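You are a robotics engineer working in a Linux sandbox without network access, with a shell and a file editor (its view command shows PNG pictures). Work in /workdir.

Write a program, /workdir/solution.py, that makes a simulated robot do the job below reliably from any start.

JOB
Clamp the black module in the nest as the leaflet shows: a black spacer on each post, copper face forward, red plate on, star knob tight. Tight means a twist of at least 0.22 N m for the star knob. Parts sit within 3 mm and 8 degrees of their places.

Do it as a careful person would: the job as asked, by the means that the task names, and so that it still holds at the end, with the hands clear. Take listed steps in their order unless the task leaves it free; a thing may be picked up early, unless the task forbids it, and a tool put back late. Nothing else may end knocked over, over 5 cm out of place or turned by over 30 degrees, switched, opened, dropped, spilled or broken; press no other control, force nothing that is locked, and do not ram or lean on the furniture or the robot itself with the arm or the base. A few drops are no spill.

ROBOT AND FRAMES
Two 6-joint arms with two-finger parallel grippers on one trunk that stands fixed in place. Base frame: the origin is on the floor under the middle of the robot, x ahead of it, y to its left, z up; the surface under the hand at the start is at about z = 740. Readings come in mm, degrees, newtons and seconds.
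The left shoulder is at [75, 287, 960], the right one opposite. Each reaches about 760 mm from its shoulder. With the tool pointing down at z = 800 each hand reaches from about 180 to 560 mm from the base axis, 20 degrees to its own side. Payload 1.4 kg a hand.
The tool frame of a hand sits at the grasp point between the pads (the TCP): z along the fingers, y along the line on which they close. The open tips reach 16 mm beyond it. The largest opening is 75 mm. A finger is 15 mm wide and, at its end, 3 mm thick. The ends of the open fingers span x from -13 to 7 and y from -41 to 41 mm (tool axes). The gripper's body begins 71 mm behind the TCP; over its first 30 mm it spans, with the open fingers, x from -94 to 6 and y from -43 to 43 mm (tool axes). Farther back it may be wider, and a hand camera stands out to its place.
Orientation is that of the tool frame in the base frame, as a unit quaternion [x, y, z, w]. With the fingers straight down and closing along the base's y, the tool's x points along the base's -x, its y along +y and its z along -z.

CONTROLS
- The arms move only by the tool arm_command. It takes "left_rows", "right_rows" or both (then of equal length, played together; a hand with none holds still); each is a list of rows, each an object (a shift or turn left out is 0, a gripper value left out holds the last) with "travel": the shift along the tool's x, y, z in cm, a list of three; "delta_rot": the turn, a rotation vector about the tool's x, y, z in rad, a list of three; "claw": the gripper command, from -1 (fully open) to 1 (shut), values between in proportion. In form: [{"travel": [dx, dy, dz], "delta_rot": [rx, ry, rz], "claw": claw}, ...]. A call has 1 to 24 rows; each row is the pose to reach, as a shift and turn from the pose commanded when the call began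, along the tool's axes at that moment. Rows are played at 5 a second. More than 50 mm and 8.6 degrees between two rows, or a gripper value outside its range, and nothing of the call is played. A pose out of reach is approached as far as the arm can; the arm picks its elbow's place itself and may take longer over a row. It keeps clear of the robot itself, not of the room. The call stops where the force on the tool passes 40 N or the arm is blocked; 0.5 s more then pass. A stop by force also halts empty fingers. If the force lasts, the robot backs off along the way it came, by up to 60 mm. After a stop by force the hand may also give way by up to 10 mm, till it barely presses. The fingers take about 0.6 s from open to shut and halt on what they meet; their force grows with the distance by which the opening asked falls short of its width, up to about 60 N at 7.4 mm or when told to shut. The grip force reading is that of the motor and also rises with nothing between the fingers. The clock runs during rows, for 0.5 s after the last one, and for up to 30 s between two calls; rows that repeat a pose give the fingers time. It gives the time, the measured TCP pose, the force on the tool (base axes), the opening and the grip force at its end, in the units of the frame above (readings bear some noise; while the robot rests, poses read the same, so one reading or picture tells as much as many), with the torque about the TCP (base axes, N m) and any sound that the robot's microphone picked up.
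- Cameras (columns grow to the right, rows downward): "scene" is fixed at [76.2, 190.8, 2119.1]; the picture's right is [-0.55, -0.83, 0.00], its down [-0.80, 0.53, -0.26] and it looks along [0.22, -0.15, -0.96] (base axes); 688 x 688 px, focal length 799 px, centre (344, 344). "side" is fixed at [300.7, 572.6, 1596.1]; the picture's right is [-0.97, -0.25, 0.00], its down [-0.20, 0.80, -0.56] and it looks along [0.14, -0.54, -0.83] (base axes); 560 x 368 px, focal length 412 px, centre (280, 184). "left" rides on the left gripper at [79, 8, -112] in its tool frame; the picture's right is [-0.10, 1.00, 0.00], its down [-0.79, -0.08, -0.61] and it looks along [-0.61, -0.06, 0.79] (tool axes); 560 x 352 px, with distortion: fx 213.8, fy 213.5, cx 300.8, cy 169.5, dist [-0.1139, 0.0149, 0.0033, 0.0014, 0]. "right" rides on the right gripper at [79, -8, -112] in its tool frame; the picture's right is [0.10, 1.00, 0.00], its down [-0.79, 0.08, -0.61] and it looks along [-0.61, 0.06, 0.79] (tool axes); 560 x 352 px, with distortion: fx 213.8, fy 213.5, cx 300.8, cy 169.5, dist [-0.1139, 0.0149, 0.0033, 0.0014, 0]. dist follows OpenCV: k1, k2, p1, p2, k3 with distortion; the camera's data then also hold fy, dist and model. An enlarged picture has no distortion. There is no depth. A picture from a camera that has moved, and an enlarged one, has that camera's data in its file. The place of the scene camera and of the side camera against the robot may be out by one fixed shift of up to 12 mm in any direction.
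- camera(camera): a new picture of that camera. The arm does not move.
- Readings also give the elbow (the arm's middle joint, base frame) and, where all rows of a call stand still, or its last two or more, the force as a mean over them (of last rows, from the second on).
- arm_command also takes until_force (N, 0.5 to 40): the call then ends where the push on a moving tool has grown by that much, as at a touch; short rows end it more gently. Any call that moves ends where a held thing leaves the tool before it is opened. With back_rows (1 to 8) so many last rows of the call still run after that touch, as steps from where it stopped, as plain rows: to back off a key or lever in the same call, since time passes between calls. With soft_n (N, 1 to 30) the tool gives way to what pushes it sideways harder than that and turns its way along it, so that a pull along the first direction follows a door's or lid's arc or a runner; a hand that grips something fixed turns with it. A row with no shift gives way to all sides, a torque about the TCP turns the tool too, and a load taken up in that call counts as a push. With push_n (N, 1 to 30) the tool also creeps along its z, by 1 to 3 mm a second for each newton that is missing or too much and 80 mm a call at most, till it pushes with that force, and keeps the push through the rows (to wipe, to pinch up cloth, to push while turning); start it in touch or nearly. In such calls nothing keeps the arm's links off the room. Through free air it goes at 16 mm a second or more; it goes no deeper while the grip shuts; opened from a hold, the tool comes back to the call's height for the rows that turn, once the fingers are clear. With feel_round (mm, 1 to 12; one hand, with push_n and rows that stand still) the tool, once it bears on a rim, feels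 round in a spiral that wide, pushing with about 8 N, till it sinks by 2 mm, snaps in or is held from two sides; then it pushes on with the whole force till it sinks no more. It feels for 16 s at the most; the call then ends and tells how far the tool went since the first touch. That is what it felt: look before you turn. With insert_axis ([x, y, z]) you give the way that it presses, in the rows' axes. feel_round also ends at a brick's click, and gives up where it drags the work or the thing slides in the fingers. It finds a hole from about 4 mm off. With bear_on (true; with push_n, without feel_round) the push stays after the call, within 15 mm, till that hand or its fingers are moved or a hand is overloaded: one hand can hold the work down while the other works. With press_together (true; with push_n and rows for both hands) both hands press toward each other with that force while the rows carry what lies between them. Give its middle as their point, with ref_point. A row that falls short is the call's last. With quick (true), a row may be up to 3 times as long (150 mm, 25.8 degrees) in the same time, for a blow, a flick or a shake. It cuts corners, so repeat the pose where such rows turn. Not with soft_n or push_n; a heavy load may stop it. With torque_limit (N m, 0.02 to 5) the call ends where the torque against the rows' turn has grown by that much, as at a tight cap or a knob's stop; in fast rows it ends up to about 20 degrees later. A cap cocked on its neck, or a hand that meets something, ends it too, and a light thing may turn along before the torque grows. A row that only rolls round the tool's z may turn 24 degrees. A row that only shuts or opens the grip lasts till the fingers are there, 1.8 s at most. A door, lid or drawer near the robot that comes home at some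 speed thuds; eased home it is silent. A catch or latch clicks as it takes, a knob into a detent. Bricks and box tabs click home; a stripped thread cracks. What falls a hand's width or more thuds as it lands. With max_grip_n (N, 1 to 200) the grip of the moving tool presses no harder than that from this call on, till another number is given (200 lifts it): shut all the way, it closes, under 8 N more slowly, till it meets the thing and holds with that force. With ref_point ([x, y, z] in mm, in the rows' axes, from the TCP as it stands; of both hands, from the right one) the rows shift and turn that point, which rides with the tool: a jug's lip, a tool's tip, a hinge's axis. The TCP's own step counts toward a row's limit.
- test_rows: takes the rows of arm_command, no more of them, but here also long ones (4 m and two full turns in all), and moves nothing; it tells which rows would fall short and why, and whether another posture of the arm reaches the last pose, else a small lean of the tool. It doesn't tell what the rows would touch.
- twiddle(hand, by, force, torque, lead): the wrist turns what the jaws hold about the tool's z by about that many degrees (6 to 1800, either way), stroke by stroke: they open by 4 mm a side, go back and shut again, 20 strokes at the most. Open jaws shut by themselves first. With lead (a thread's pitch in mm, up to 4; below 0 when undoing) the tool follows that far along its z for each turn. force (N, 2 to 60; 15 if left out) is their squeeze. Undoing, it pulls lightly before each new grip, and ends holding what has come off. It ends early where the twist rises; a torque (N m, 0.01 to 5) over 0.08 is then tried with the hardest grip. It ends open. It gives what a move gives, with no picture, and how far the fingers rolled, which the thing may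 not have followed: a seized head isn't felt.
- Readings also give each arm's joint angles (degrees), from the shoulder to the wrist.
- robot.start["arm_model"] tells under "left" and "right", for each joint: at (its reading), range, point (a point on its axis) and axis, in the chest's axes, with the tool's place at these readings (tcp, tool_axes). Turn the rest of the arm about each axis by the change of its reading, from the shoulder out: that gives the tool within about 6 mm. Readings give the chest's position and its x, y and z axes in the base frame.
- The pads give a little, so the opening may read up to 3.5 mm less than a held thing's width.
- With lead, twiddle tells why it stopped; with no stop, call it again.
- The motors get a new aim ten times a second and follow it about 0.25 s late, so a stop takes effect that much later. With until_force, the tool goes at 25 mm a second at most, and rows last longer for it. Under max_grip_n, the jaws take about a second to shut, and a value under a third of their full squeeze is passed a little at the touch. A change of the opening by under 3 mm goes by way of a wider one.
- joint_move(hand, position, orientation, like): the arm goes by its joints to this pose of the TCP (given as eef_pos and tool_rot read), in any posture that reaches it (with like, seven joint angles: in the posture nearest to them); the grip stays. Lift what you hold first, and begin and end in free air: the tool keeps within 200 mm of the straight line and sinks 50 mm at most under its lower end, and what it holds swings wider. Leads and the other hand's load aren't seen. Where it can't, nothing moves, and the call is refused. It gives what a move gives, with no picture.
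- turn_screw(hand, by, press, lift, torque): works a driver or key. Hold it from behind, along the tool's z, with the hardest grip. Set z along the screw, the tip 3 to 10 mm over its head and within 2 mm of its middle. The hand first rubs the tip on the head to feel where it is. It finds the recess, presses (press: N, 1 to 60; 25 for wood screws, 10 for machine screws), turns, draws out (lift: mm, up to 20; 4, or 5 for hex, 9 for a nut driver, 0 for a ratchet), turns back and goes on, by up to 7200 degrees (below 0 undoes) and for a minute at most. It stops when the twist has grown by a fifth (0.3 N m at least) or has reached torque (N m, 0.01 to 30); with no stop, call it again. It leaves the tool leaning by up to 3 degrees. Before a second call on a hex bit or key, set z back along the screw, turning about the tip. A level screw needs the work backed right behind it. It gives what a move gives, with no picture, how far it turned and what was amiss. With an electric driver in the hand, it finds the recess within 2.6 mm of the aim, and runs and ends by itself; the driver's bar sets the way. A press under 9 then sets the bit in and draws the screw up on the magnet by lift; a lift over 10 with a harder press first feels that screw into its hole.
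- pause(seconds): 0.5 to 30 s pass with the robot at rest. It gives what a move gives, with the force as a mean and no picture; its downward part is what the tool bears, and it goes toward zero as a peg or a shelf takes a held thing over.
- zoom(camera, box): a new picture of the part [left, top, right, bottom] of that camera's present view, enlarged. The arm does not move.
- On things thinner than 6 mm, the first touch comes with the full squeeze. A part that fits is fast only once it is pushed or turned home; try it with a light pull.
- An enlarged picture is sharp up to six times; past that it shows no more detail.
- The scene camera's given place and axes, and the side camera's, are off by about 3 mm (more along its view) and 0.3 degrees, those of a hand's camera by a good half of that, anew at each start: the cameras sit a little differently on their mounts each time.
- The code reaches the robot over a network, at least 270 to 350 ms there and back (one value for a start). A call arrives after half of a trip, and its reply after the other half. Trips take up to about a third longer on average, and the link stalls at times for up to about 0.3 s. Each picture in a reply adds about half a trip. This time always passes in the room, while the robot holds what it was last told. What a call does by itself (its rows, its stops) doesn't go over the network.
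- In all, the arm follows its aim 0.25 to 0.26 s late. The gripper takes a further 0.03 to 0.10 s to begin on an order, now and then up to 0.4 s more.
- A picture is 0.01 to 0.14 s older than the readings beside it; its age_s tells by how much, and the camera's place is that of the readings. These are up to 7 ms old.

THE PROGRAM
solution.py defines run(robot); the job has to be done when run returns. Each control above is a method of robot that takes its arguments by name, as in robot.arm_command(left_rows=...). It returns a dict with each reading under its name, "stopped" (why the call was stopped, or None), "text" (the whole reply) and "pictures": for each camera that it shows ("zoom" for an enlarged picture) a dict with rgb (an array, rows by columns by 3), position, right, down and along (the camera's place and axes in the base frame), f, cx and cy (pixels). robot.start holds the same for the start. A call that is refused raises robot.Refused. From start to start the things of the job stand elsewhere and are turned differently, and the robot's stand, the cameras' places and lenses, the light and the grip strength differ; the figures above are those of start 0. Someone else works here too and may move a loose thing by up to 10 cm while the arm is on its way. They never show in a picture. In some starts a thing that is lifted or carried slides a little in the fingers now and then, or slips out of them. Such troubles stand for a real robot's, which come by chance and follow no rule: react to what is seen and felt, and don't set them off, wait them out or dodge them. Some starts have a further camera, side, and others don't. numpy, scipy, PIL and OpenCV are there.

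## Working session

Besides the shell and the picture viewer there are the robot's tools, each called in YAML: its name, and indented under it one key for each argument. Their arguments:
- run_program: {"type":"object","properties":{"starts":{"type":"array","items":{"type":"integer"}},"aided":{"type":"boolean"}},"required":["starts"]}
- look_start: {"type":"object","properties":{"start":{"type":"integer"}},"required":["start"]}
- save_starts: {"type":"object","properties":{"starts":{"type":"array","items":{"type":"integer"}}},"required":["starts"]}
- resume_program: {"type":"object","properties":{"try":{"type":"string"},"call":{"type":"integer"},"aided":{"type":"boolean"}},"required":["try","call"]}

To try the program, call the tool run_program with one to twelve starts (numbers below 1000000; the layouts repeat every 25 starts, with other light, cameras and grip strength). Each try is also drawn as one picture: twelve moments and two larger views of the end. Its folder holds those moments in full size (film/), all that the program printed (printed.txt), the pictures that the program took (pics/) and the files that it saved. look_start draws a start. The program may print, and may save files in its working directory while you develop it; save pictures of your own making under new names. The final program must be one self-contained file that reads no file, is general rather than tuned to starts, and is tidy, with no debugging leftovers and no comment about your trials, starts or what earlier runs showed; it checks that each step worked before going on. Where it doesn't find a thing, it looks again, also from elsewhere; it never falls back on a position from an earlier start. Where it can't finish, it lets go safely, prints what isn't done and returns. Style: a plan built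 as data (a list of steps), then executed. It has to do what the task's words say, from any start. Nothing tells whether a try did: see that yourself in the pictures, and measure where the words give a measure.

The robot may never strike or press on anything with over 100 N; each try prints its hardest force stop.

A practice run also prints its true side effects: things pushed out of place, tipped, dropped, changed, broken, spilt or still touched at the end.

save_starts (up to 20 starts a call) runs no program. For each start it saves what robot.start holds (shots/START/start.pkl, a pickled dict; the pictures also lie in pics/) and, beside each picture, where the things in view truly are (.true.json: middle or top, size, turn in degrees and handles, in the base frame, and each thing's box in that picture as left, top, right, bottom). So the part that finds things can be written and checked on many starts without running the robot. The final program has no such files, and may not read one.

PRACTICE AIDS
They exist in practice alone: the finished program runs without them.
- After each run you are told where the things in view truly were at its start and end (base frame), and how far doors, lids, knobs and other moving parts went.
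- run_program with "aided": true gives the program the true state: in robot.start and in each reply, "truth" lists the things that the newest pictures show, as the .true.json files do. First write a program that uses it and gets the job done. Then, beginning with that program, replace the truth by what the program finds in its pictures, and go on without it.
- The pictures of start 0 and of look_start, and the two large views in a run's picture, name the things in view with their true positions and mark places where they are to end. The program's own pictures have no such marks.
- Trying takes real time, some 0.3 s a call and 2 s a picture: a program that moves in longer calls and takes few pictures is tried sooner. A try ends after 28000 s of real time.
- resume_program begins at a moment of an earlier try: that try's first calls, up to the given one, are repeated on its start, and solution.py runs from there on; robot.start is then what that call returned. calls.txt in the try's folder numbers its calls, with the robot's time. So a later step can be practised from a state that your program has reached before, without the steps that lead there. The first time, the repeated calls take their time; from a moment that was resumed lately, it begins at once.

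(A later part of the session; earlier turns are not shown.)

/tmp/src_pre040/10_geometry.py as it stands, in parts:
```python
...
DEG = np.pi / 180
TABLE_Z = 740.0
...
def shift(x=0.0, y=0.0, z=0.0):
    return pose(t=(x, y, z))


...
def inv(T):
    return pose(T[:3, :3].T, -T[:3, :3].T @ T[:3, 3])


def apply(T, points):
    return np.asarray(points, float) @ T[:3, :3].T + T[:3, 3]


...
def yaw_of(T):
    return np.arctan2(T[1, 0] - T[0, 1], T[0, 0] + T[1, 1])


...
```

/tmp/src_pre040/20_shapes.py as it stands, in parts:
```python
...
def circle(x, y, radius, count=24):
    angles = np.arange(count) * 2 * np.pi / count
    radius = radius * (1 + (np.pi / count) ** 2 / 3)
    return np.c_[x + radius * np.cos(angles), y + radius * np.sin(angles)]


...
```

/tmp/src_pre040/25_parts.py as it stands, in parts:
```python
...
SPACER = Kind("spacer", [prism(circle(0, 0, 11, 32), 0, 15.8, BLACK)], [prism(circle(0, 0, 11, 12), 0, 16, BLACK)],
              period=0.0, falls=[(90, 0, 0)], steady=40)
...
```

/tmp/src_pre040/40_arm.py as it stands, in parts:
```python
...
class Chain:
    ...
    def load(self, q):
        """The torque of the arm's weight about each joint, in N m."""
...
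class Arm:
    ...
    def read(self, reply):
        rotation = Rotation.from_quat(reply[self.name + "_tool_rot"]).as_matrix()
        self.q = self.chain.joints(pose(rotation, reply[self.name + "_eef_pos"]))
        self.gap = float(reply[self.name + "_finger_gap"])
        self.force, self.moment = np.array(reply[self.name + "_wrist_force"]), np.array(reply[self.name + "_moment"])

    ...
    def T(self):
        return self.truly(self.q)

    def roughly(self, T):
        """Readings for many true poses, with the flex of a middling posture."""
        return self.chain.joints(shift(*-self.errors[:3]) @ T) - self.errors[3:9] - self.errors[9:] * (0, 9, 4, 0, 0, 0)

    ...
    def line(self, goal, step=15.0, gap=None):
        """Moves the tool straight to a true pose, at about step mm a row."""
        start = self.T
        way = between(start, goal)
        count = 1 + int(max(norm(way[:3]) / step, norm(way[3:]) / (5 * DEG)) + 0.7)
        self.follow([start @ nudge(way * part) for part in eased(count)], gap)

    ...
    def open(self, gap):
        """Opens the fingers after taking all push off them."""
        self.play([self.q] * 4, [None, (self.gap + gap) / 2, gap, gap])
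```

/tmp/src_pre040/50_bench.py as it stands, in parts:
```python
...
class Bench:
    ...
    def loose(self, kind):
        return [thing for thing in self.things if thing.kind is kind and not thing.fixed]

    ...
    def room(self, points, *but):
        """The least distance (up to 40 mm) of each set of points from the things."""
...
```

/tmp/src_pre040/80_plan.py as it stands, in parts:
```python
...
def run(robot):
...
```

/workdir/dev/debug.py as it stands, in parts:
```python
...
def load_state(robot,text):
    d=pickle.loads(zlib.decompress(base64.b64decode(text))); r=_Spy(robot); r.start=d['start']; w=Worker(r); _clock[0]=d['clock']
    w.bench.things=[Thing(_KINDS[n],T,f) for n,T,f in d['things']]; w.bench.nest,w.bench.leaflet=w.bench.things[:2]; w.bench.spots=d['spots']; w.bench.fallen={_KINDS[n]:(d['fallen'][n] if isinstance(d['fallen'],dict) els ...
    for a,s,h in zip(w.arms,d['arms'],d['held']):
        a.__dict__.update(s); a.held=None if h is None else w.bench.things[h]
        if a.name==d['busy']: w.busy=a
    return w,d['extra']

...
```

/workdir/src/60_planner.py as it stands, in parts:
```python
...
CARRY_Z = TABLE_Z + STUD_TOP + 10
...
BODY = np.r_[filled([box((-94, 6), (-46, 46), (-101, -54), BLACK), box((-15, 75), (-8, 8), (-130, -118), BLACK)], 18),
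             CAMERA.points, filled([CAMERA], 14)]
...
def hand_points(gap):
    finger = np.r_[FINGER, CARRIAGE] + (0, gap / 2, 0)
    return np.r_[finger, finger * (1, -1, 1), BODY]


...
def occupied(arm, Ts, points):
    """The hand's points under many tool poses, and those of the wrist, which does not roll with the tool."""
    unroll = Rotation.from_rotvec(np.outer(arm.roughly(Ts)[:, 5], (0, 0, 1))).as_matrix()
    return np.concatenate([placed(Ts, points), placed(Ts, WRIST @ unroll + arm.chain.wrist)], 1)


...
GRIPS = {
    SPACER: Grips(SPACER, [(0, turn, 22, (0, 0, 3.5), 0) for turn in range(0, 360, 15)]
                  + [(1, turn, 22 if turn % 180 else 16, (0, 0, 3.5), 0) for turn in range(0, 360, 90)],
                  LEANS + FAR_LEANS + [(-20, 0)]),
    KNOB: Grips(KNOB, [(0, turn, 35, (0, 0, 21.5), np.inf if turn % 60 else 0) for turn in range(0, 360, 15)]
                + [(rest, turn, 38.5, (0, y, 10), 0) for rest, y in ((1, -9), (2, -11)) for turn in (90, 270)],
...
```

View /workdir/runs/040_start21/film.png

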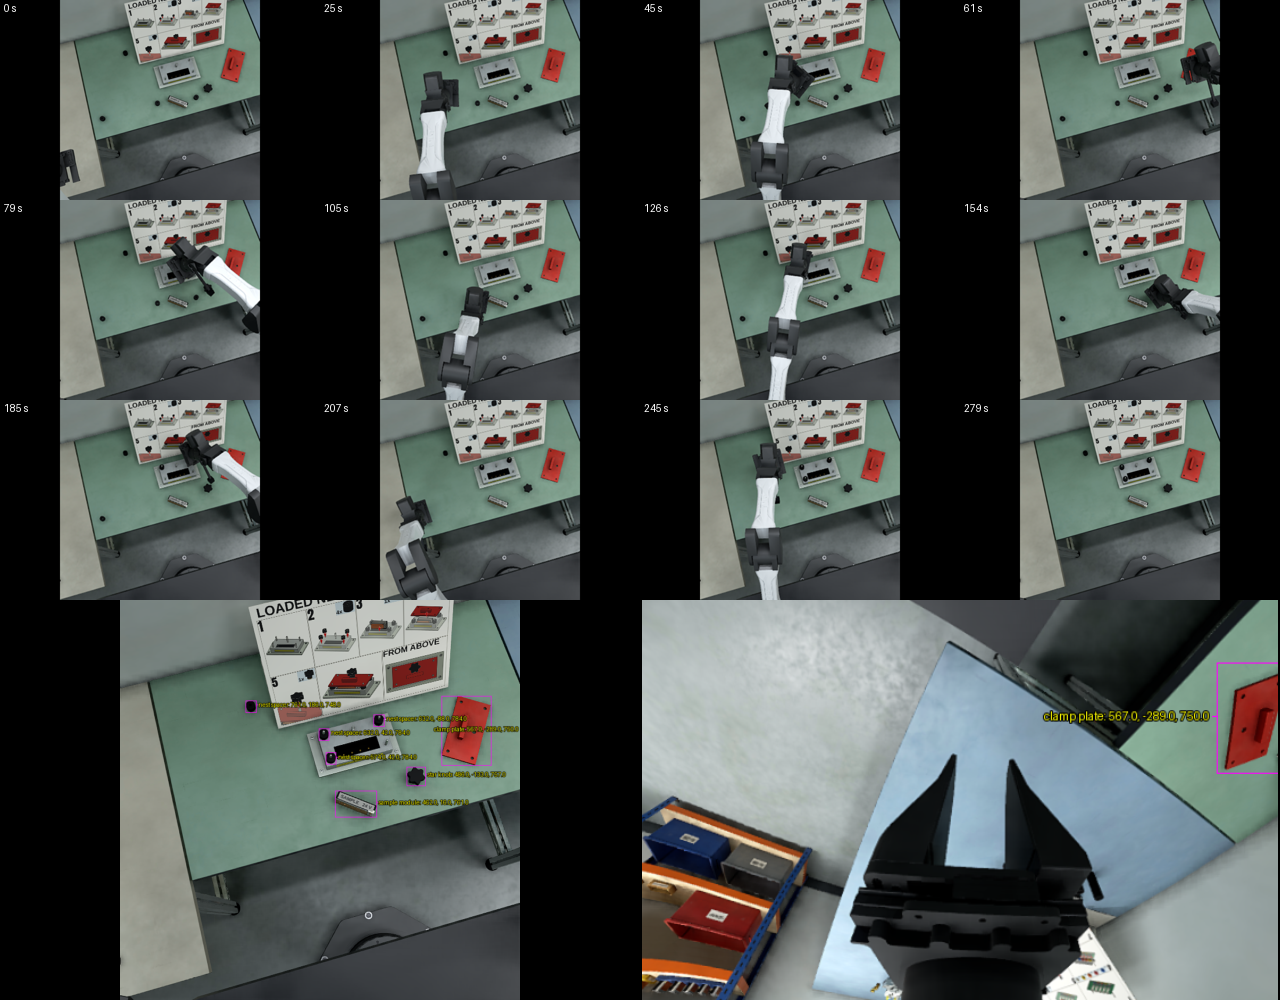

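```bash
cd /workdir && export OMP_NUM_THREADS=1 && cat > dev/st.py <<'E'
"""exec this: offline access to a saved state"""
import sys,glob,pickle,time,os
os.makedirs('/tmp/off',exist_ok=True); os.chdir('/tmp/off')
exec(''.join(open(f).read() for f in sorted(glob.glob('/workdir/src/*.py'))))
exec(open('/workdir/dev/debug.py').read())
class R: Refused=Exception; start=None
def state(run,n): return load_state(R(),open(f'/workdir/runs/{run}/state{n}.b64').read())[0]
E
cat > /tmp/a.py <<'E'
exec(open('/workdir/dev/st.py').read())
for run,n in(('040_start21',122),('040_start15',127)):
    w=state(run,n); b=w.bench; arm=w.arms[0]; th=b.loose(SPACER)[0]
    print(run,th.T[:3,3],'leaf',apply(inv(b.leaflet.T),th.T[:3,3]),b.leaflet.T[:3,3],yaw_of(b.leaflet.T)/DEG,'err',arm.errors[:3],arm.errors[3:]/DEG)
    g=GRIPS[SPACER]; tools=th.T@g.T; above=shift(z=CARRY_Z-TABLE_Z)@tools
    for side in (22,23,0,1,2):
        for lean in range(4,9):
            t=tools[side,lean]; q=arm.roughly(t); qa=arm.roughly(above[side,lean]); pts=occupied(arm,t[None],g.hands[side][None])
            hi=shift(z=CARRY_Z-TABLE_Z)@t
            print(side*15,round(np.arccos(-t[2,2])/DEG),(q/DEG).round(),(qa/DEG).round(),'room',b.room(np.concatenate([pts,pts+(0,0,25)],1),th).round(),b.room(occupied(arm,hi[None],hand_points(53))).round(),round(apply(t,BODY)[:,2].min()-TABLE_Z))
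E
python3 /tmp/a.py
```

```text
040_start21 [754.9 176.  740. ] leaf [-260.1   69.7    0. ] [680.5 -82.9 740. ] -91.03018447094367 err [-12.3  -8.6  -2.4] [ 0.2 -1.  -1.  -0.9  0.6 -0.2 -0.   0.   0.2  0.3  0.5  0. ]
330 33 [ -11.   89.    0.  125.   -8. -168.] [ -11.   82.    0.  131.   -8. -168.] room [-3.] [-3.] 61
330 38 [ -11.   89.    0.  129.   -9. -169.] [ -11.   83.    0.  135.   -9. -169.] room [-5.] [-5.] 49
330 44 [ -11.   90.    0.  134.  -10. -170.] [ -11.   84.    0.  140.  -10. -170.] room [-4.] [-5.] 34
330 50 [ -11.   91.    0.  139.  -11. -171.] [ -11.   86.    0.  145.  -11. -171.] room [-3.] [-4.] 18
330 54 [ -12.   92.    0.  143.  -11. -172.] [ -12.   87.    0.  149.  -11. -172.] room [-4.] [-5.] 6
345 33 [  -9.   89.    0.  126.   -1. -180.] [  -9.   82.    0.  132.   -1. -180.] room [-3.] [-3.] 61
345 38 [  -9.   89.    0.  130.   -1. -180.] [  -9.   83.    0.  136.   -1. -180.] room [-4.] [-5.] 49
345 44 [  -9.   90.    0.  135.   -1. -180.] [  -9.   84.    0.  141.   -1. -180.] room [-3.] [-5.] 34
345 50 [  -9.   91.    0.  140.   -1. -180.] [  -9.   86.    0.  146.   -1. -180.] room [-3.] [-6.] 18
345 54 [  -9.   92.    0.  144.   -1. -180.] [  -9.   87.    0.  149.   -1. -180.] room [-4.] [-5.] 6
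0 33 [ -8.  89.   0. 125.   7. 169.] [ -8.  82.   0. 131.   7. 169.] room [-2.] [-4.] 61
0 38 [ -8.  89.   0. 129.   8. 170.] [ -8.  83.   0. 135.   8. 170.] room [-1.] [-5.] 49
0 44 [ -8.  90.   0. 135.   8. 171.] [ -8.  84.   0. 140.   8. 171.] room [-1.] [-4.] 34
0 50 [ -8.  91.   0. 139.   9. 172.] [ -8.  86.   0. 145.   9. 172.] room [-2.] [-4.] 18
0 54 [ -7.  92.   0. 143.  10. 173.] [ -7.  87.   0. 149.  10. 173.] room [-0.] [-5.] 6
15 33 [ -7.  88.   0. 123.  14. 157.] [ -7.  82.   0. 129.  14. 157.] room [-5.] [-2.] 61
15 38 [ -7.  89.   0. 127.  16. 158.] [ -7.  83.   0. 133.  16. 158.] room [-3.] [-2.] 49
15 44 [ -6.  90.   0. 132.  17. 160.] [ -6.  84.   0. 138.  17. 160.] room [-5.] [-2.] 34
15 50 [ -6.  91.   0. 137.  19. 163.] [ -6.  85.   0. 143.  19. 163.] room [-1.] [-0.] 18
15 54 [ -5.  92.   0. 141.  20. 165.] [ -5.  86.   0. 147.  20. 165.] room [3.] [2.] 6
30 33 [ -6.  88.   0. 119.  21. 144.] [ -6.  82.   0. 126.  21. 144.] room [-6.] [-1.] 61
30 38 [ -6.  89.   0. 123.  23. 146.] [ -6.  83.   0. 129.  23. 146.] room [-5.] [-0.] 49
30 44 [ -5.  90.   0. 128.  26. 149.] [ -5.  84.   0. 134.  26. 149.] room [-5.] [2.] 34
30 50 [ -4.  91.   0. 133.  28. 153.] [ -4.  85.   0. 139.  28. 153.] room [3.] [3.] 18
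30 54 [ -3.  92.   0. 137.  30. 155.] [ -3.  86.   0. 143.  30. 155.] room [9.] [4.] 6
040_start15 [654.4 299.1 740. ] leaf [-232.7   77.7    0. ] [584.2  64.  740. ] -88.17637915618573 err [-1.7 -3.4 -0.6] [-0.  -0.5 -0.8  2.4 -0.   1.9 -0.   0.   0.2  0.3  0.5  0. ]
330 33 [ 5. 82.  9. 66. 26. 48.] [ 5. 77.  0. 80. 26. 48.] room [-6.] [-6.] 61
330 38 [ 6. 74. 27. 53. 31. 48.] [ 6. 72. 11. 71. 31. 48.] room [-6.] [-6.] 49
330 44 [ 8. 70. 38. 42. 36. 47.] [ 8. 63. 31. 56. 36. 47.] room [-6.] [-5.] 34
330 50 [ 9. 67. 47. 33. 41. 45.] [ 9. 59. 42. 45. 41. 45.] room [-2.] [-4.] 18
330 54 [10. 66. 52. 25. 45. 44.] [10. 57. 49. 37. 45. 44.] room [4.] [-4.] 6
345 33 [ 4. 71. 33. 47. 20. 32.] [ 4. 67. 21. 63. 20. 32.] room [-6.] [-6.] 61
345 38 [ 5. 66. 44. 37. 23. 31.] [ 5. 60. 36. 51. 23. 31.] room [-6.] [-6.] 49
345 44 [ 6. 63. 54. 25. 27. 30.] [ 6. 54. 49. 38. 27. 30.] room [-6.] [-6.] 34
345 50 [ 7. 60. 62. 13. 31. 28.] [ 7. 51. 59. 26. 31. 28.] room [-6.] [-5.] 18
345 54 [ 8. 60. 68.  5. 34. 27.] [ 8. 49. 66. 17. 34. 27.] room [-4.] [-5.] 6
0 33 [ 2. 67. 42. 39. 12. 17.] [ 2. 61. 33. 53. 12. 17.] room [-6.] [-6.] 61
0 38 [ 3. 62. 52. 27. 14. 16.] [ 3. 55. 46. 41. 14. 16.] room [-6.] [-6.] 49
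0 44 [ 4. 59. 63. 15. 16. 16.] [ 4. 50. 59. 28. 16. 16.] room [-6.] [-6.] 34
0 50 [ 5. 57. 71.  2. 18. 14.] [ 5. 47. 68. 15. 18. 14.] room [-6.] [-6.] 18
0 54 [ 5. 57. 76. -7. 20. 13.] [ 5. 45. 75.  6. 20. 13.] room [-6.] [-6.] 6
15 33 [ 1. 65. 45. 35.  3.  3.] [ 1. 59. 37. 49.  3.  3.] room [-6.] [-6.] 61
15 38 [ 1. 61. 56. 23.  4.  3.] [ 1. 53. 50. 37.  4.  3.] room [-6.] [-6.] 49
15 44 [ 1. 58. 66. 10.  4.  2.] [ 1. 48. 62. 23.  4.  2.] room [-6.] [-6.] 34
15 50 [ 1. 56. 74. -2.  5.  2.] [ 1. 45. 72. 11.  5.  2.] room [-6.] [-6.] 18
15 54 [  2.  55.  80. -12.   5.   2.] [ 2. 44. 79.  1.  5.  2.] room [-6.] [-6.] 6
30 33 [ -1.  65.  44.  35.  -6. -11.] [ -1.  59.  37.  50.  -6. -11.] room [-6.] [-6.] 61
30 38 [ -1.  61.  55.  24.  -7. -11.] [ -1.  53.  49.  37.  -7. -11.] room [-6.] [-6.] 49
30 44 [ -2.  58.  65.  11.  -8. -10.] [ -2.  49.  62.  24.  -8. -10.] room [-6.] [-5.] 34
30 50 [ -2.  56.  74.  -1.  -9. -10.] [ -2.  45.  71.  12.  -9. -10.] room [-6.] [-6.] 18
30 54 [ -2.  56.  79. -11. -10.  -9.] [ -2.  44.  78.   2. -10.  -9.] room [-7.] [-6.] 6
```

```bash
cd /workdir && export OMP_NUM_THREADS=1 && cat > /tmp/a.py <<'E'
exec(open('/workdir/dev/st.py').read())
for run,n in(('040_start21',122),('040_start15',127)):
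    w=state(run,n); b=w.bench; arm=w.arms[0]; th=b.loose(SPACER)[0]
    print(run,th.T[:3,3],yaw_of(th.T)/DEG,'leaf',apply(inv(b.leaflet.T),th.T[:3,3]),b.leaflet.T[:3,3],yaw_of(b.leaflet.T)/DEG,'err',arm.errors[:3],arm.errors[3:]/DEG)
    g=GRIPS[SPACER]; tools=th.T@g.T; above=shift(z=CARRY_Z-TABLE_Z)@tools
    for side in range(24):
        for lean in range(0,9):
            t=tools[side,lean]; q=arm.roughly(t); qa=arm.roughly(above[side,lean]); pts=occupied(arm,t[None],g.hands[side][None])
            hi=shift(z=CARRY_Z-TABLE_Z)@t
            r=b.room(np.concatenate([pts,pts+(0,0,25)],1),th)[0]
            if q[2]>0 and r>-3 or run[-2:]=='21' and q[2]>0: print(side*15,round(np.arccos(-t[2,2])/DEG),(q/DEG).round(),(qa/DEG).round(),'room',r.round(1),b.room(occupied(arm,hi[None],hand_points(53))).round(),round(apply(t,BODY)[:,2].min()-TABLE_Z))
E
python3 /tmp/a.py
```

```text
040_start21 [754.9 176.  740. ] -174.4588561223737 leaf [-260.1   69.7    0. ] [680.5 -82.9 740. ] -91.03018447094367 err [-12.3  -8.6  -2.4] [ 0.2 -1.  -1.  -0.9  0.6 -0.2 -0.   0.   0.2  0.3  0.5  0. ]
0 0 [-10.  87.   0.  95.  -1. 165.] [-10.  80.   0. 102.  -1. 165.] room -5.6 [-4.] 74
0 10 [-10.  87.   0. 104.   2. 165.] [-10.  80.   0. 111.   2. 165.] room -4.0 [-2.] 72
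0 20 [ -9.  87.   0. 114.   4. 167.] [ -9.  81.   0. 120.   4. 167.] room -2.3 [-2.] 69
0 27 [ -9.  88.   0. 120.   6. 168.] [ -9.  82.   0. 126.   6. 168.] room -3.3 [-5.] 66
0 33 [ -8.  89.   0. 125.   7. 169.] [ -8.  82.   0. 131.   7. 169.] room -1.9 [-4.] 61
0 38 [ -8.  89.   0. 129.   8. 170.] [ -8.  83.   0. 135.   8. 170.] room -1.4 [-5.] 49
0 44 [ -8.  90.   0. 135.   8. 171.] [ -8.  84.   0. 140.   8. 171.] room -1.3 [-4.] 34
0 50 [ -8.  91.   0. 139.   9. 172.] [ -8.  86.   0. 145.   9. 172.] room -1.6 [-4.] 18
0 54 [ -7.  92.   0. 143.  10. 173.] [ -7.  87.   0. 149.  10. 173.] room -0.5 [-5.] 6
15 0 [-11.  87.   0.  95.  -1. 149.] [-11.  80.   0. 102.  -1. 149.] room -5.1 [-5.] 74
15 10 [-10.  87.   0. 103.   4. 150.] [-10.  80.   0. 110.   4. 150.] room -5.6 [-4.] 72
15 20 [ -9.  87.   0. 112.   9. 153.] [ -9.  81.   0. 119.   9. 153.] room -3.8 [-2.] 69
15 27 [ -8.  88.   0. 118.  12. 155.] [ -8.  81.   0. 124.  12. 155.] room -5.4 [-3.] 66
15 33 [ -7.  88.   0. 123.  14. 157.] [ -7.  82.   0. 129.  14. 157.] room -4.6 [-2.] 61
15 38 [ -7.  89.   0. 127.  16. 158.] [ -7.  83.   0. 133.  16. 158.] room -3.1 [-2.] 49
15 44 [ -6.  90.   0. 132.  17. 160.] [ -6.  84.   0. 138.  17. 160.] room -5.4 [-2.] 34
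15 50 [ -6.  91.   0. 137.  19. 163.] [ -6.  85.   0. 143.  19. 163.] room -0.9 [-0.] 18
15 54 [ -5.  92.   0. 141.  20. 165.] [ -5.  86.   0. 147.  20. 165.] room 2.7 [2.] 6
30 0 [-12.  87.   0.  95.  -1. 133.] [-12.  80.   0. 102.  -1. 133.] room -6.2 [-6.] 74
30 10 [-10.  87.   0. 102.   6. 135.] [-10.  80.   0. 109.   6. 135.] room -5.3 [-5.] 72
30 20 [ -8.  87.   0. 109.  13. 138.] [ -8.  80.   0. 116.  13. 138.] room -5.6 [-3.] 69
30 27 [ -7.  88.   0. 115.  17. 141.] [ -7.  81.   0. 121.  17. 141.] room -5.3 [-3.] 66
30 33 [ -6.  88.   0. 119.  21. 144.] [ -6.  82.   0. 126.  21. 144.] room -5.6 [-1.] 61
30 38 [ -6.  89.   0. 123.  23. 146.] [ -6.  83.   0. 129.  23. 146.] room -4.7 [-0.] 49
30 44 [ -5.  90.   0. 128.  26. 149.] [ -5.  84.   0. 134.  26. 149.] room -4.6 [2.] 34
30 50 [ -4.  91.   0. 133.  28. 153.] [ -4.  85.   0. 139.  28. 153.] room 2.9 [3.] 18
30 54 [ -3.  92.   0. 137.  30. 155.] [ -3.  86.   0. 143.  30. 155.] room 8.7 [4.] 6
45 0 [-12.  87.   0.  95.  -1. 117.] [-12.  80.   0. 102.  -1. 117.] room -9.9 [-6.] 74
45 10 [-10.  87.   0. 100.   8. 120.] [-10.  80.   0. 107.   8. 120.] room -6.1 [-6.] 72
45 20 [ -8.  87.   0. 105.  16. 123.] [ -8.  80.   0. 112.  16. 123.] room -5.7 [-6.] 69
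45 27 [ -7.  87.   0. 110.  22. 126.] [ -7.  81.   0. 116.  22. 126.] room -4.7 [-4.] 66
45 33 [ -5.  88.   0. 114.  26. 129.] [ -5.  81.   0. 120.  26. 129.] room -5.8 [-3.] 61
45 38 [ -5.  89.   0. 117.  30. 132.] [ -5.  82.   0. 124.  30. 132.] room -3.3 [-1.] 49
45 44 [ -3.  89.   0. 122.  33. 136.] [ -3.  83.   0. 128.  33. 136.] room 2.0 [3.] 34
45 50 [ -2.  91.   0. 127.  37. 140.] [ -2.  84.   0. 133.  37. 140.] room 10.6 [4.] 18
45 54 [ -2.  91.   0. 131.  39. 143.] [ -2.  85.   0. 137.  39. 143.] room 17.2 [12.] 6
60 0 [-13.  87.   0.  94.  -1. 102.] [-13.  80.   0. 101.  -1. 102.] room -12.6 [-6.] 74
60 10 [-10.  87.   0.  97.   9. 105.] [-10.  80.   0. 104.   9. 105.] room -6.2 [-6.] 72
60 20 [ -8.  87.   0. 101.  18. 108.] [ -8.  80.   0. 108.  18. 108.] room -5.9 [-6.] 69
60 27 [ -6.  87.   0. 104.  25. 111.] [ -6.  80.   0. 110.  25. 111.] room -6.1 [-5.] 66
60 33 [ -5.  88.   0. 106.  30. 113.] [ -5.  81.   0. 113.  30. 113.] room -2.4 [-5.] 61
60 38 [ -4.  88.   0. 109.  34. 116.] [ -4.  82.   0. 115.  34. 116.] room 6.4 [-2.] 49
60 44 [ -3.  89.   0. 112.  39. 120.] [ -3.  83.   0. 119.  39. 120.] room 11.6 [3.] 34
60 50 [ -1.  90.   0. 117.  44. 124.] [ -1.  84.   0. 123.  44. 124.] room 18.7 [15.] 18
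60 54 [ -1.  91.   0. 120.  47. 128.] [ -1.  85.   0. 127.  47. 128.] room 27.5 [24.] 6
75 0 [-13.  87.   0.  94.  -1.  87.] [-13.  80.   0. 101.  -1.  87.] room -7.6 [-9.] 74
75 10 [-10.  87.   0.  95.   9.  90.] [-10.  80.   0. 102.   9.  90.] room -6.2 [-6.] 72
75 20 [-8. 87.  0. 96. 19. 92.] [ -8.  80.   0. 102.  19.  92.] room -6.2 [-4.] 69
75 27 [-6. 87.  0. 96. 26. 94.] [ -6.  80.   0. 103.  26.  94.] room -6.0 [-4.] 66
75 33 [-5. 87.  0. 97. 32. 96.] [ -5.  80.   0. 104.  32.  96.] room 0.5 [-4.] 61
75 38 [-3. 88.  0. 98. 37. 98.] [ -3.  81.   0. 105.  37.  98.] room 9.6 [3.] 49
75 44 [ -2.  89.   0. 100.  43. 101.] [ -2.  82.   0. 107.  43. 101.] room 19.4 [15.] 34
75 50 [ -1.  89.   0. 102.  49. 104.] [ -1.  83.   0. 109.  49. 104.] room 28.6 [27.] 18
75 54 [  0.  90.   0. 105.  53. 107.] [  0.  84.   0. 111.  53. 107.] room 38.2 [36.] 6
90 0 [-13.  87.   0.  94.  -1.  72.] [-13.  80.   0. 101.  -1.  72.] room -6.0 [-6.] 74
90 10 [-10.  87.   0.  92.   9.  74.] [-10.  80.   0.  99.   9.  74.] room -6.1 [-6.] 72
90 20 [-8. 87.  0. 90. 19. 76.] [-8. 80.  0. 97. 19. 76.] room -4.8 [-4.] 69
90 27 [-6. 87.  0. 89. 26. 77.] [-6. 80.  0. 96. 26. 77.] room -5.4 [-1.] 66
90 33 [-5. 87.  0. 88. 32. 78.] [-5. 80.  0. 95. 32. 78.] room 0.8 [8.] 61
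90 38 [-4. 88.  0. 87. 37. 79.] [-4. 81.  0. 94. 37. 79.] room 9.9 [13.] 49
90 44 [-2. 88.  0. 86. 43. 80.] [-2. 81.  0. 93. 43. 80.] room 22.1 [26.] 34
90 50 [-1. 89.  0. 85. 49. 81.] [-1. 82.  0. 92. 49. 81.] room 29.9 [36.] 18
90 54 [ 0. 90.  0. 84. 54. 82.] [ 0. 83.  0. 92. 54. 82.] room 38.3 [37.] 6
105 0 [-12.  87.   0.  94.  -1.  58.] [-12.  80.   0. 101.  -1.  58.] room -12.3 [-3.] 74
105 10 [-10.  87.   0.  90.   8.  59.] [-10.  80.   0.  97.   8.  59.] room -6.2 [-5.] 72
105 20 [-8. 87.  0. 85. 17. 60.] [-8. 79.  0. 92. 17. 60.] room -6.0 [-4.] 69
105 27 [-6. 87.  0. 82. 23. 61.] [-6. 80.  0. 89. 23. 61.] room -5.6 [1.] 66
105 33 [-5. 87.  0. 79. 29. 61.] [-5. 80.  0. 86. 29. 61.] room -0.3 [11.] 61
105 38 [-4. 88.  0. 76. 33. 60.] [-4. 80.  0. 83. 33. 60.] room 8.2 [18.] 49
105 44 [-3. 89.  0. 72. 39. 60.] [-3. 81.  0. 80. 39. 60.] room 19.0 [25.] 34
105 50 [-1. 90.  0. 68. 45. 59.] [-1. 82.  0. 76. 45. 59.] room 23.9 [29.] 18
105 55 [-0. 91.  0. 64. 49. 57.] [-0. 83.  0. 72. 49. 57.] room 28.8 [30.] 6
120 0 [-12.  87.   0.  94.  -1.  43.] [-12.  81.   0. 101.  -1.  43.] room -11.1 [-6.] 74
120 10 [-10.  87.   0.  88.   6.  44.] [-10.  80.   0.  95.   6.  44.] room -6.1 [-5.] 72
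120 20 [-8. 87.  0. 81. 14. 45.] [-8. 79.  0. 88. 14. 45.] room -5.7 [-2.] 69
120 27 [-7. 87.  0. 76. 19. 45.] [-7. 79.  0. 83. 19. 45.] room -4.6 [2.] 66
120 33 [-6. 87.  0. 71. 24. 44.] [-6. 80.  0. 79. 24. 44.] room -4.7 [11.] 61
120 38 [-5. 88.  0. 67. 27. 43.] [-5. 80.  0. 74. 27. 43.] room 1.7 [18.] 49
120 44 [-4. 89.  0. 61. 32. 42.] [-4. 81.  0. 69. 32. 42.] room 9.5 [22.] 34
120 50 [-3. 91.  0. 55. 37. 40.] [-3. 82.  0. 63. 37. 40.] room 17.0 [23.] 18
120 54 [-2. 92.  0. 50. 40. 38.] [-2. 83.  0. 58. 40. 38.] room 22.3 [24.] 6
135 0 [-11.  87.   0.  94.  -1.  29.] [-11.  81.   0. 101.  -1.  29.] room -3.7 [-8.] 74
135 10 [-10.  87.   0.  86.   4.  30.] [-10.  80.   0.  93.   4.  30.] room -6.2 [-6.] 72
135 20 [-9. 87.  0. 78. 10. 30.] [-9. 79.  0. 85. 10. 30.] room -5.5 [-4.] 69
135 27 [-8. 87.  0. 71. 13. 29.] [-8. 79.  0. 79. 13. 29.] room -4.3 [-0.] 66
135 33 [-7. 88.  0. 65. 17. 29.] [-7. 80.  0. 73. 17. 29.] room -5.6 [7.] 61
135 38 [-6. 88.  0. 60. 19. 28.] [-6. 80.  0. 68. 19. 28.] room -4.9 [12.] 49
135 44 [-5. 90.  0. 53. 22. 26.] [-5. 81.  0. 62. 22. 26.] room -1.1 [16.] 34
135 50 [-4. 91.  0. 46. 26. 25.] [-4. 82.  0. 55. 26. 25.] room 8.4 [19.] 18
135 54 [-4. 93.  0. 40. 28. 23.] [-4. 84.  0. 49. 28. 23.] room 15.3 [19.] 6
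150 0 [-10.  87.   0.  94.  -1.  15.] [-10.  81.   0. 101.  -1.  15.] room -4.4 [-6.] 74
150 10 [-10.  87.   0.  85.   2.  15.] [-10.  80.   0.  92.   2.  15.] room -5.0 [-5.] 72
150 20 [-9. 87.  0. 75.  5. 15.] [-9. 79.  0. 83.  5. 15.] room -5.2 [-6.] 69
150 27 [-9. 87.  0. 68.  7. 15.] [-9. 79.  0. 76.  7. 15.] room -5.2 [-2.] 66
150 33 [-8. 88.  0. 62.  8. 14.] [-8. 80.  0. 70.  8. 14.] room -6.0 [7.] 61
150 38 [-8. 89.  0. 56. 10. 14.] [-8. 80.  0. 64. 10. 14.] room -5.2 [10.] 49
150 44 [-7. 90.  0. 49. 11. 13.] [-7. 81.  0. 58. 11. 13.] room -3.2 [12.] 34
150 50 [-7. 92.  0. 41. 13. 12.] [-7. 83.  0. 50. 13. 12.] room 1.7 [14.] 18
150 54 [-6. 93.  0. 35. 14. 11.] [-6. 84.  0. 45. 14. 11.] room 6.8 [16.] 6
165 0 [-9. 87.  0. 94. -1.  0.] [ -9.  81.   0. 101.  -1.   0.] room -1.6 [-5.] 74
165 10 [-9. 87.  0. 85. -1.  0.] [-9. 80.  0. 92. -1.  0.] room -3.6 [-6.] 72
165 20 [-9. 87.  0. 75. -1.  0.] [-9. 79.  0. 82. -1.  0.] room -2.6 [-6.] 69
165 27 [-9. 87.  0. 67. -1.  0.] [-9. 79.  0. 75. -1.  0.] room -5.1 [-6.] 66
165 33 [-9. 88.  0. 61. -1.  0.] [-9. 80.  0. 69. -1.  0.] room -4.1 [-5.] 61
165 38 [-9. 89.  0. 55. -1.  0.] [-9. 80.  0. 63. -1.  0.] room -3.9 [5.] 49
165 44 [-9. 90.  0. 47. -0.  0.] [-9. 81.  0. 56. -0.  0.] room -2.9 [9.] 34
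165 50 [-9. 92.  0. 40. -0.  0.] [-9. 83.  0. 49. -0.  0.] room -1.7 [12.] 18
165 54 [-9. 90.  7. 30. -0.  0.] [-9. 84.  0. 43. -0.  0.] room -0.2 [12.] 6
180 0 [ -9.  87.   0.  94.  -1. -14.] [ -9.  81.   0. 101.  -1. -14.] room -1.5 [-5.] 74
180 10 [ -9.  87.   0.  85.  -3. -14.] [ -9.  80.   0.  92.  -3. -14.] room -2.8 [-3.] 72
180 20 [-10.  87.   0.  75.  -6. -14.] [-10.  79.   0.  83.  -6. -14.] room -2.6 [-4.] 69
180 27 [-10.  87.   0.  68.  -8. -14.] [-10.  79.   0.  76.  -8. -14.] room -2.9 [-5.] 66
180 33 [-11.  88.   0.  62.  -9. -13.] [-11.  80.   0.  70.  -9. -13.] room -4.3 [-3.] 61
180 38 [-11.  89.   0.  56. -11. -13.] [-11.  80.   0.  64. -11. -13.] room -3.3 [-3.] 49
180 44 [-12.  90.   0.  49. -12. -12.] [-12.  81.   0.  58. -12. -12.] room -5.0 [4.] 34
180 50 [-12.  92.   0.  41. -14. -11.] [-12.  83.   0.  50. -14. -11.] room -3.2 [7.] 18
180 54 [-12.  93.   0.  35. -15. -10.] [-12.  84.   0.  45. -15. -10.] room -3.9 [9.] 6
195 0 [ -8.  87.   0.  94.  -1. -28.] [ -8.  81.   0. 101.  -1. -28.] room -0.6 [-3.] 74
195 10 [ -9.  87.   0.  86.  -6. -29.] [ -9.  80.   0.  93.  -6. -29.] room -2.7 [-3.] 72
195 20 [-10.  87.   0.  77. -11. -29.] [-10.  79.   0.  85. -11. -29.] room -3.9 [-2.] 69
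195 27 [-11.  87.   0.  71. -14. -28.] [-11.  79.   0.  79. -14. -28.] room -5.1 [-4.] 66
195 33 [-12.  88.   0.  65. -18. -28.] [-12.  80.   0.  73. -18. -28.] room -6.1 [-3.] 61
195 38 [-13.  88.   0.  60. -20. -27.] [-13.  80.   0.  68. -20. -27.] room -5.4 [-2.] 49
195 44 [-14.  90.   0.  53. -23. -26.] [-14.  81.   0.  62. -23. -26.] room -6.2 [1.] 34
195 50 [-14.  91.   0.  46. -27. -24.] [-14.  82.   0.  55. -27. -24.] room -4.9 [4.] 18
195 55 [-15.  93.   0.  40. -29. -22.] [-15.  84.   0.  49. -29. -22.] room -5.7 [5.] 6
210 0 [ -7.  87.   0.  94.  -1. -42.] [ -7.  81.   0. 101.  -1. -42.] room 4.0 [1.] 74
210 10 [ -9.  87.   0.  88.  -8. -44.] [ -9.  80.   0.  95.  -8. -44.] room -3.8 [-6.] 72
210 20 [-11.  87.   0.  81. -15. -44.] [-11.  79.   0.  88. -15. -44.] room -5.1 [-6.] 69
210 27 [-12.  87.   0.  75. -20. -44.] [-12.  79.   0.  83. -20. -44.] room -5.9 [-6.] 66
210 33 [-13.  87.   0.  71. -25. -43.] [-13.  80.   0.  78. -25. -43.] room -5.0 [-4.] 61
210 38 [-14.  88.   0.  66. -28. -42.] [-14.  80.   0.  74. -28. -42.] room -6.2 [-6.] 49
210 44 [-15.  89.   0.  61. -33. -41.] [-15.  81.   0.  69. -33. -41.] room -6.0 [-4.] 34
210 50 [-16.  91.   0.  55. -38. -39.] [-16.  82.   0.  63. -38. -39.] room -5.9 [-3.] 18
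210 54 [-17.  92.   0.  49. -41. -37.] [-17.  83.   0.  58. -41. -37.] room -6.2 [-3.] 6
225 0 [ -7.  87.   0.  94.  -1. -57.] [ -7.  80.   0. 101.  -1. -57.] room 13.0 [10.] 74
225 10 [ -9.  87.   0.  90.  -9. -58.] [ -9.  80.   0.  97.  -9. -58.] room 3.3 [-0.] 72
225 20 [-11.  87.   0.  85. -18. -59.] [-11.  79.   0.  92. -18. -59.] room -6.1 [-4.] 69
225 27 [-12.  87.   0.  82. -24. -60.] [-12.  80.   0.  89. -24. -60.] room -4.6 [-6.] 66
225 33 [-14.  87.   0.  78. -30. -60.] [-14.  80.   0.  86. -30. -60.] room -6.0 [-5.] 61
225 38 [-15.  88.   0.  76. -35. -59.] [-15.  80.   0.  83. -35. -59.] room -8.5 [-5.] 49
225 44 [-16.  89.   0.  72. -40. -59.] [-16.  81.   0.  80. -40. -59.] room -13.3 [-6.] 34
225 50 [-18.  90.   0.  68. -46. -58.] [-18.  82.   0.  75. -46. -58.] room -8.1 [-5.] 18
225 54 [-19.  91.   0.  64. -50. -56.] [-19.  83.   0.  72. -50. -56.] room -8.2 [-6.] 6
240 0 [ -6.  87.   0.  94.  -1. -71.] [ -6.  80.   0. 101.  -1. -71.] room 8.2 [19.] 74
240 10 [ -9.  87.   0.  92. -10. -74.] [ -9.  80.   0.  99. -10. -74.] room 7.8 [2.] 72
240 20 [-11.  87.   0.  90. -20. -75.] [-11.  80.   0.  97. -20. -75.] room -5.5 [-1.] 69
240 27 [-13.  87.   0.  89. -27. -76.] [-13.  80.   0.  96. -27. -76.] room -6.2 [-1.] 66
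240 33 [-14.  87.   0.  88. -33. -77.] [-14.  80.   0.  95. -33. -77.] room -17.0 [-5.] 61
240 38 [-15.  88.   0.  87. -38. -78.] [-15.  81.   0.  94. -38. -78.] room -26.2 [-6.] 49
240 44 [-17.  88.   0.  86. -44. -79.] [-17.  81.   0.  93. -44. -79.] room -30.9 [-6.] 34
240 50 [-18.  89.   0.  85. -50. -80.] [-18.  82.   0.  92. -50. -80.] room -39.7 [-5.] 18
240 54 [-19.  90.   0.  84. -55. -80.] [-19.  83.   0.  91. -55. -80.] room -40.0 [-5.] 6
255 0 [ -6.  87.   0.  94.  -1. -86.] [ -6.  80.   0. 101.  -1. -86.] room -6.8 [26.] 74
255 10 [ -9.  87.   0.  95. -11. -89.] [ -9.  80.   0. 102. -11. -89.] room -16.3 [12.] 72
255 20 [-11.  87.   0.  95. -21. -91.] [-11.  80.   0. 102. -21. -91.] room -23.2 [-5.] 69
255 27 [-13.  87.   0.  96. -28. -93.] [-13.  80.   0. 103. -28. -93.] room -29.0 [-6.] 66
255 33 [-14.  87.   0.  97. -34. -95.] [-14.  80.   0. 104. -34. -95.] room -34.7 [-14.] 61
255 38 [-15.  88.   0.  98. -38. -97.] [-15.  81.   0. 105. -38. -97.] room -39.7 [-16.] 49
255 44 [ -17.   89.    0.  100.  -44. -100.] [ -17.   82.    0.  107.  -44. -100.] room -48.6 [-26.] 34
255 50 [ -18.   89.    0.  102.  -50. -103.] [ -18.   83.    0.  109.  -50. -103.] room -60.5 [-29.] 18
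255 54 [ -19.   90.    0.  104.  -54. -106.] [ -19.   84.    0.  111.  -54. -106.] room -63.3 [-35.] 6
270 0 [  -6.   87.    0.   94.   -1. -101.] [  -6.   80.    0.  101.   -1. -101.] room -11.5 [5.] 74
270 10 [  -9.   87.    0.   97.  -10. -104.] [  -9.   80.    0.  104.  -10. -104.] room -31.5 [-5.] 72
270 20 [ -11.   87.    0.  101.  -20. -107.] [ -11.   80.    0.  107.  -20. -107.] room -48.9 [-14.] 69
270 27 [ -13.   87.    0.  103.  -26. -110.] [ -13.   80.    0.  110.  -26. -110.] room -58.2 [-21.] 66
270 33 [ -14.   88.    0.  106.  -32. -113.] [ -14.   81.    0.  113.  -32. -113.] room -65.1 [-28.] 61
270 38 [ -15.   88.    0.  109.  -36. -115.] [ -15.   82.    0.  115.  -36. -115.] room -62.7 [-34.] 49
270 44 [ -16.   89.    0.  112.  -41. -119.] [ -16.   83.    0.  119.  -41. -119.] room -61.6 [-42.] 34
270 50 [ -18.   90.    0.  116.  -46. -123.] [ -18.   84.    0.  123.  -46. -123.] room -72.0 [-50.] 18
270 54 [ -18.   91.    0.  120.  -49. -127.] [ -18.   85.    0.  126.  -49. -127.] room -84.2 [-57.] 6
285 0 [  -6.   87.    0.   95.   -1. -117.] [  -6.   80.    0.  102.   -1. -117.] room -13.8 [-6.] 74
285 10 [  -9.   87.    0.  100.   -9. -119.] [  -9.   80.    0.  107.   -9. -119.] room -29.8 [-18.] 72
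285 20 [ -11.   87.    0.  105.  -18. -123.] [ -11.   80.    0.  112.  -18. -123.] room -46.1 [-35.] 69
285 27 [ -12.   87.    0.  110.  -23. -125.] [ -12.   81.    0.  116.  -23. -125.] room -56.5 [-44.] 66
285 33 [ -13.   88.    0.  113.  -28. -128.] [ -13.   81.    0.  120.  -28. -128.] room -65.2 [-53.] 61
285 38 [ -14.   89.    0.  117.  -31. -131.] [ -14.   82.    0.  123.  -31. -131.] room -65.1 [-57.] 49
285 44 [ -15.   89.    0.  122.  -35. -135.] [ -15.   83.    0.  128.  -35. -135.] room -65.8 [-61.] 34
285 50 [ -16.   91.    0.  127.  -38. -139.] [ -16.   84.    0.  133.  -38. -139.] room -65.8 [-68.] 18
285 54 [ -17.   91.    0.  131.  -41. -143.] [ -17.   85.    0.  137.  -41. -143.] room -72.6 [-72.] 6
300 0 [  -7.   87.    0.   95.   -1. -132.] [  -7.   80.    0.  102.   -1. -132.] room -5.5 [-5.] 74
300 10 [  -9.   87.    0.  102.   -8. -134.] [  -9.   80.    0.  109.   -8. -134.] room -22.6 [-18.] 72
300 20 [ -11.   87.    0.  109.  -14. -137.] [ -11.   80.    0.  116.  -14. -137.] room -36.7 [-37.] 69
300 27 [ -12.   88.    0.  114.  -19. -140.] [ -12.   81.    0.  121.  -19. -140.] room -44.6 [-45.] 66
300 33 [ -13.   88.    0.  119.  -22. -143.] [ -13.   82.    0.  125.  -22. -143.] room -49.8 [-50.] 61
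300 38 [ -13.   89.    0.  123.  -25. -145.] [ -13.   83.    0.  129.  -25. -145.] room -53.1 [-53.] 49
300 44 [ -14.   90.    0.  128.  -27. -148.] [ -14.   84.    0.  134.  -27. -148.] room -56.6 [-57.] 34
300 50 [ -15.   91.    0.  133.  -30. -152.] [ -15.   85.    0.  139.  -30. -152.] room -57.6 [-59.] 18
300 54 [ -16.   92.    0.  137.  -32. -155.] [ -16.   86.    0.  143.  -32. -155.] room -54.3 [-60.] 6
315 0 [  -8.   87.    0.   95.   -1. -148.] [  -8.   80.    0.  102.   -1. -148.] room 4.1 [-6.] 74
315 10 [  -9.   87.    0.  103.   -6. -150.] [  -9.   80.    0.  110.   -6. -150.] room -3.9 [-4.] 72
315 20 [ -10.   87.    0.  112.  -10. -152.] [ -10.   81.    0.  119.  -10. -152.] room -14.8 [-15.] 69
315 27 [ -11.   88.    0.  118.  -13. -154.] [ -11.   81.    0.  124.  -13. -154.] room -20.9 [-21.] 66
315 33 [ -12.   88.    0.  123.  -15. -156.] [ -12.   82.    0.  129.  -15. -156.] room -24.9 [-25.] 61
315 38 [ -12.   89.    0.  127.  -17. -158.] [ -12.   83.    0.  133.  -17. -158.] room -27.5 [-28.] 49
315 44 [ -13.   90.    0.  132.  -19. -160.] [ -13.   84.    0.  138.  -19. -160.] room -30.2 [-30.] 34
315 50 [ -13.   91.    0.  137.  -20. -162.] [ -13.   85.    0.  143.  -20. -162.] room -30.9 [-32.] 18
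315 54 [ -14.   92.    0.  141.  -22. -164.] [ -14.   86.    0.  147.  -22. -164.] room -32.3 [-33.] 6
330 0 [  -9.   87.    0.   95.   -1. -164.] [  -9.   80.    0.  102.   -1. -164.] room -0.2 [1.] 74
330 10 [  -9.   87.    0.  104.   -3. -165.] [  -9.   80.    0.  111.   -3. -165.] room -4.4 [4.] 72
330 20 [ -10.   87.    0.  114.   -6. -166.] [ -10.   81.    0.  120.   -6. -166.] room -6.2 [-3.] 69
330 27 [ -10.   88.    0.  120.   -7. -167.] [ -10.   82.    0.  126.   -7. -167.] room -4.6 [-6.] 66
330 33 [ -11.   89.    0.  125.   -8. -168.] [ -11.   82.    0.  131.   -8. -168.] room -3.1 [-3.] 61
330 38 [ -11.   89.    0.  129.   -9. -169.] [ -11.   83.    0.  135.   -9. -169.] room -5.2 [-5.] 49
330 44 [ -11.   90.    0.  134.  -10. -170.] [ -11.   84.    0.  140.  -10. -170.] room -4.4 [-5.] 34
330 50 [ -11.   91.    0.  139.  -11. -171.] [ -11.   86.    0.  145.  -11. -171.] room -2.8 [-4.] 18
330 54 [ -12.   92.    0.  143.  -11. -172.] [ -12.   87.    0.  149.  -11. -172.] room -4.1 [-5.] 6
345 0 [  -9.   87.    0.   95.   -1. -180.] [  -9.   80.    0.  102.   -1. -180.] room -1.5 [2.] 74
345 10 [  -9.   87.    0.  105.   -1. -180.] [  -9.   80.    0.  112.   -1. -180.] room -2.1 [-3.] 72
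345 20 [  -9.   87.    0.  114.   -1. -180.] [  -9.   81.    0.  121.   -1. -180.] room -2.4 [-5.] 69
345 27 [  -9.   88.    0.  121.   -1. -180.] [  -9.   82.    0.  127.   -1. -180.] room -2.2 [-6.] 66
345 33 [  -9.   89.    0.  126.   -1. -180.] [  -9.   82.    0.  132.   -1. -180.] room -2.5 [-3.] 61
345 38 [  -9.   89.    0.  130.   -1. -180.] [  -9.   83.    0.  136.   -1. -180.] room -3.5 [-5.] 49
345 44 [  -9.   90.    0.  135.   -1. -180.] [  -9.   84.    0.  141.   -1. -180.] room -2.8 [-5.] 34
345 50 [  -9.   91.    0.  140.   -1. -180.] [  -9.   86.    0.  146.   -1. -180.] room -2.6 [-6.] 18
345 54 [  -9.   92.    0.  144.   -1. -180.] [  -9.   87.    0.  149.   -1. -180.] room -4.2 [-5.] 6
040_start15 [654.4 299.1 740. ] -19.84609492640669 leaf [-232.7   77.7    0. ] [584.2  64.  740. ] -88.17637915618573 err [-1.7 -3.4 -0.6] [-0.  -0.5 -0.8  2.4 -0.   1.9 -0.   0.   0.2  0.3  0.5  0. ]
45 0 [  2.  86.   0.  91.   0. -25.] [  2.  79.   0.  99.   0. -25.] room 0.3 [-5.] 74
60 0 [  3.  86.   0.  91.   0. -39.] [  3.  78.   0.  99.   0. -39.] room 0.7 [-4.] 74
75 0 [  3.  86.   0.  91.   0. -54.] [  3.  78.   0.  99.   0. -54.] room 0.3 [-6.] 74
75 10 [  1.  86.   0.  86.  -8. -56.] [  1.  77.   0.  95.  -8. -56.] room -2.7 [-6.] 72
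90 0 [  4.  86.   0.  92.   0. -68.] [  4.  78.   0. 100.   0. -68.] room -1.0 [0.] 74
225 54 [  4.  92.   0. 138.  17. 166.] [  4.  86.   0. 145.  17. 166.] room 2.9 [-6.] 6
240 50 [  6.  91.   0. 132.  25. 155.] [  6.  84.   0. 138.  25. 155.] room 0.2 [-6.] 18
240 54 [  7.  92.   0. 135.  27. 157.] [  7.  85.   0. 142.  27. 157.] room 5.4 [-6.] 6
255 50 [  8.  90.   0. 126.  34. 143.] [  8.  83.   0. 133.  34. 143.] room 1.4 [-6.] 18
255 54 [  9.  92.   0. 130.  36. 147.] [  9.  85.   0. 137.  36. 147.] room 8.2 [-4.] 6
270 44 [  8.  89.   0. 113.  38. 125.] [  8.  81.   0. 121.  38. 125.] room -3.0 [-6.] 34
270 50 [  9.  90.   0. 118.  42. 129.] [  9.  83.   0. 125.  42. 129.] room 3.8 [-2.] 18
270 54 [ 10.  91.   0. 122.  45. 133.] [ 10.  84.   0. 129.  45. 133.] room 9.3 [2.] 6
285 38 [  7.  87.   0. 100.  37. 103.] [  7.  79.   0. 108.  37. 103.] room -1.8 [-3.] 49
285 44 [  9.  88.   0. 103.  42. 107.] [  9.  80.   0. 111.  42. 107.] room -1.6 [1.] 34
285 50 [ 10.  89.   0. 106.  48. 111.] [ 10.  81.   0. 114.  48. 111.] room 7.1 [4.] 18
285 54 [ 12.  90.   0. 109.  51. 115.] [ 12.  82.   0. 117.  51. 115.] room 13.8 [11.] 6
300 50 [11. 89.  0. 90. 50. 89.] [11. 80.  0. 98. 50. 89.] room 6.7 [8.] 18
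300 54 [12. 90.  0. 91. 54. 91.] [12. 81.  0. 99. 54. 91.] room 13.3 [9.] 6
315 44 [ 9. 88.  0. 75. 42. 66.] [ 9. 79.  0. 84. 42. 66.] room -2.3 [0.] 34
315 50 [10. 89.  0. 72. 48. 66.] [10. 80.  0. 81. 48. 66.] room 3.5 [1.] 18
315 54 [12. 84. 13. 63. 52. 66.] [12. 81.  0. 79. 52. 66.] room 8.8 [2.] 6
330 50 [ 9. 67. 47. 33. 41. 45.] [ 9. 59. 42. 45. 41. 45.] room -1.5 [-4.] 18
330 54 [10. 66. 52. 25. 45. 44.] [10. 57. 49. 37. 45. 44.] room 3.8 [-4.] 6
```

```bash
cd /workdir && export OMP_NUM_THREADS=1 && cat > /tmp/a.py <<'E'
import pickle,numpy as np,cv2
L=pickle.load(open('/workdir/dev/layouts.pkl','rb'))
im=np.full((620,1100,3),255,np.uint8); col={'spacer':(0,0,0),'module':(0,120,255),'plate':(0,0,255),'knob':(255,0,0)}
P=lambda c:(int(550-c[1]),int(330-c[0]))
cv2.rectangle(im,P((55,100)),P((-55,-100)),(150,150,150),1)
d=[]
for k,o in L.items():
    T=o['leaflet']; a,b=[(T@np.array([x,0,0,1]))[:2]-o['nest'] for x in(-210,210)]; cv2.line(im,P(a),P(b),(200,200,200),1)
    for kind,c,yaw in o['parts']:
        cv2.circle(im,P(np.subtract(c,o['nest'])),5,col[kind],-1); cv2.putText(im,str(k),P(np.subtract(c,o['nest'])-(4,6)),0,.33,col[kind],1)
        d.append((round(min(np.hypot(c[0]-75,c[1]-s) for s in(287,-287))),k,kind,np.round(c).tolist()))
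cv2.imwrite('/tmp/m.png',im); print(sorted(d)[::-1][:14])
E
python3 /tmp/a.py
```

```text
[(693, 21, 'spacer', [761.0, 186.0]), (591, 15, 'spacer', [666.0, 301.0]), (554, 20, 'spacer', [602.0, 116.0]), (539, 9, 'spacer', [605.0, 387.0]), (530, 6, 'spacer', [529.0, 14.0]), (526, 24, 'spacer', [555.0, 72.0]), (522, 13, 'spacer', [597.0, 293.0]), (518, 19, 'spacer', [541.0, 61.0]), (517, 20, 'spacer', [580.0, 174.0]), (511, 7, 'plate', [586.0, -265.0]), (511, 4, 'spacer', [512.0, 22.0]), (510, 5, 'module', [583.0, 237.0]), (510, 2, 'spacer', [577.0, 197.0]), (509, 14, 'spacer', [572.0, 398.0])]
```

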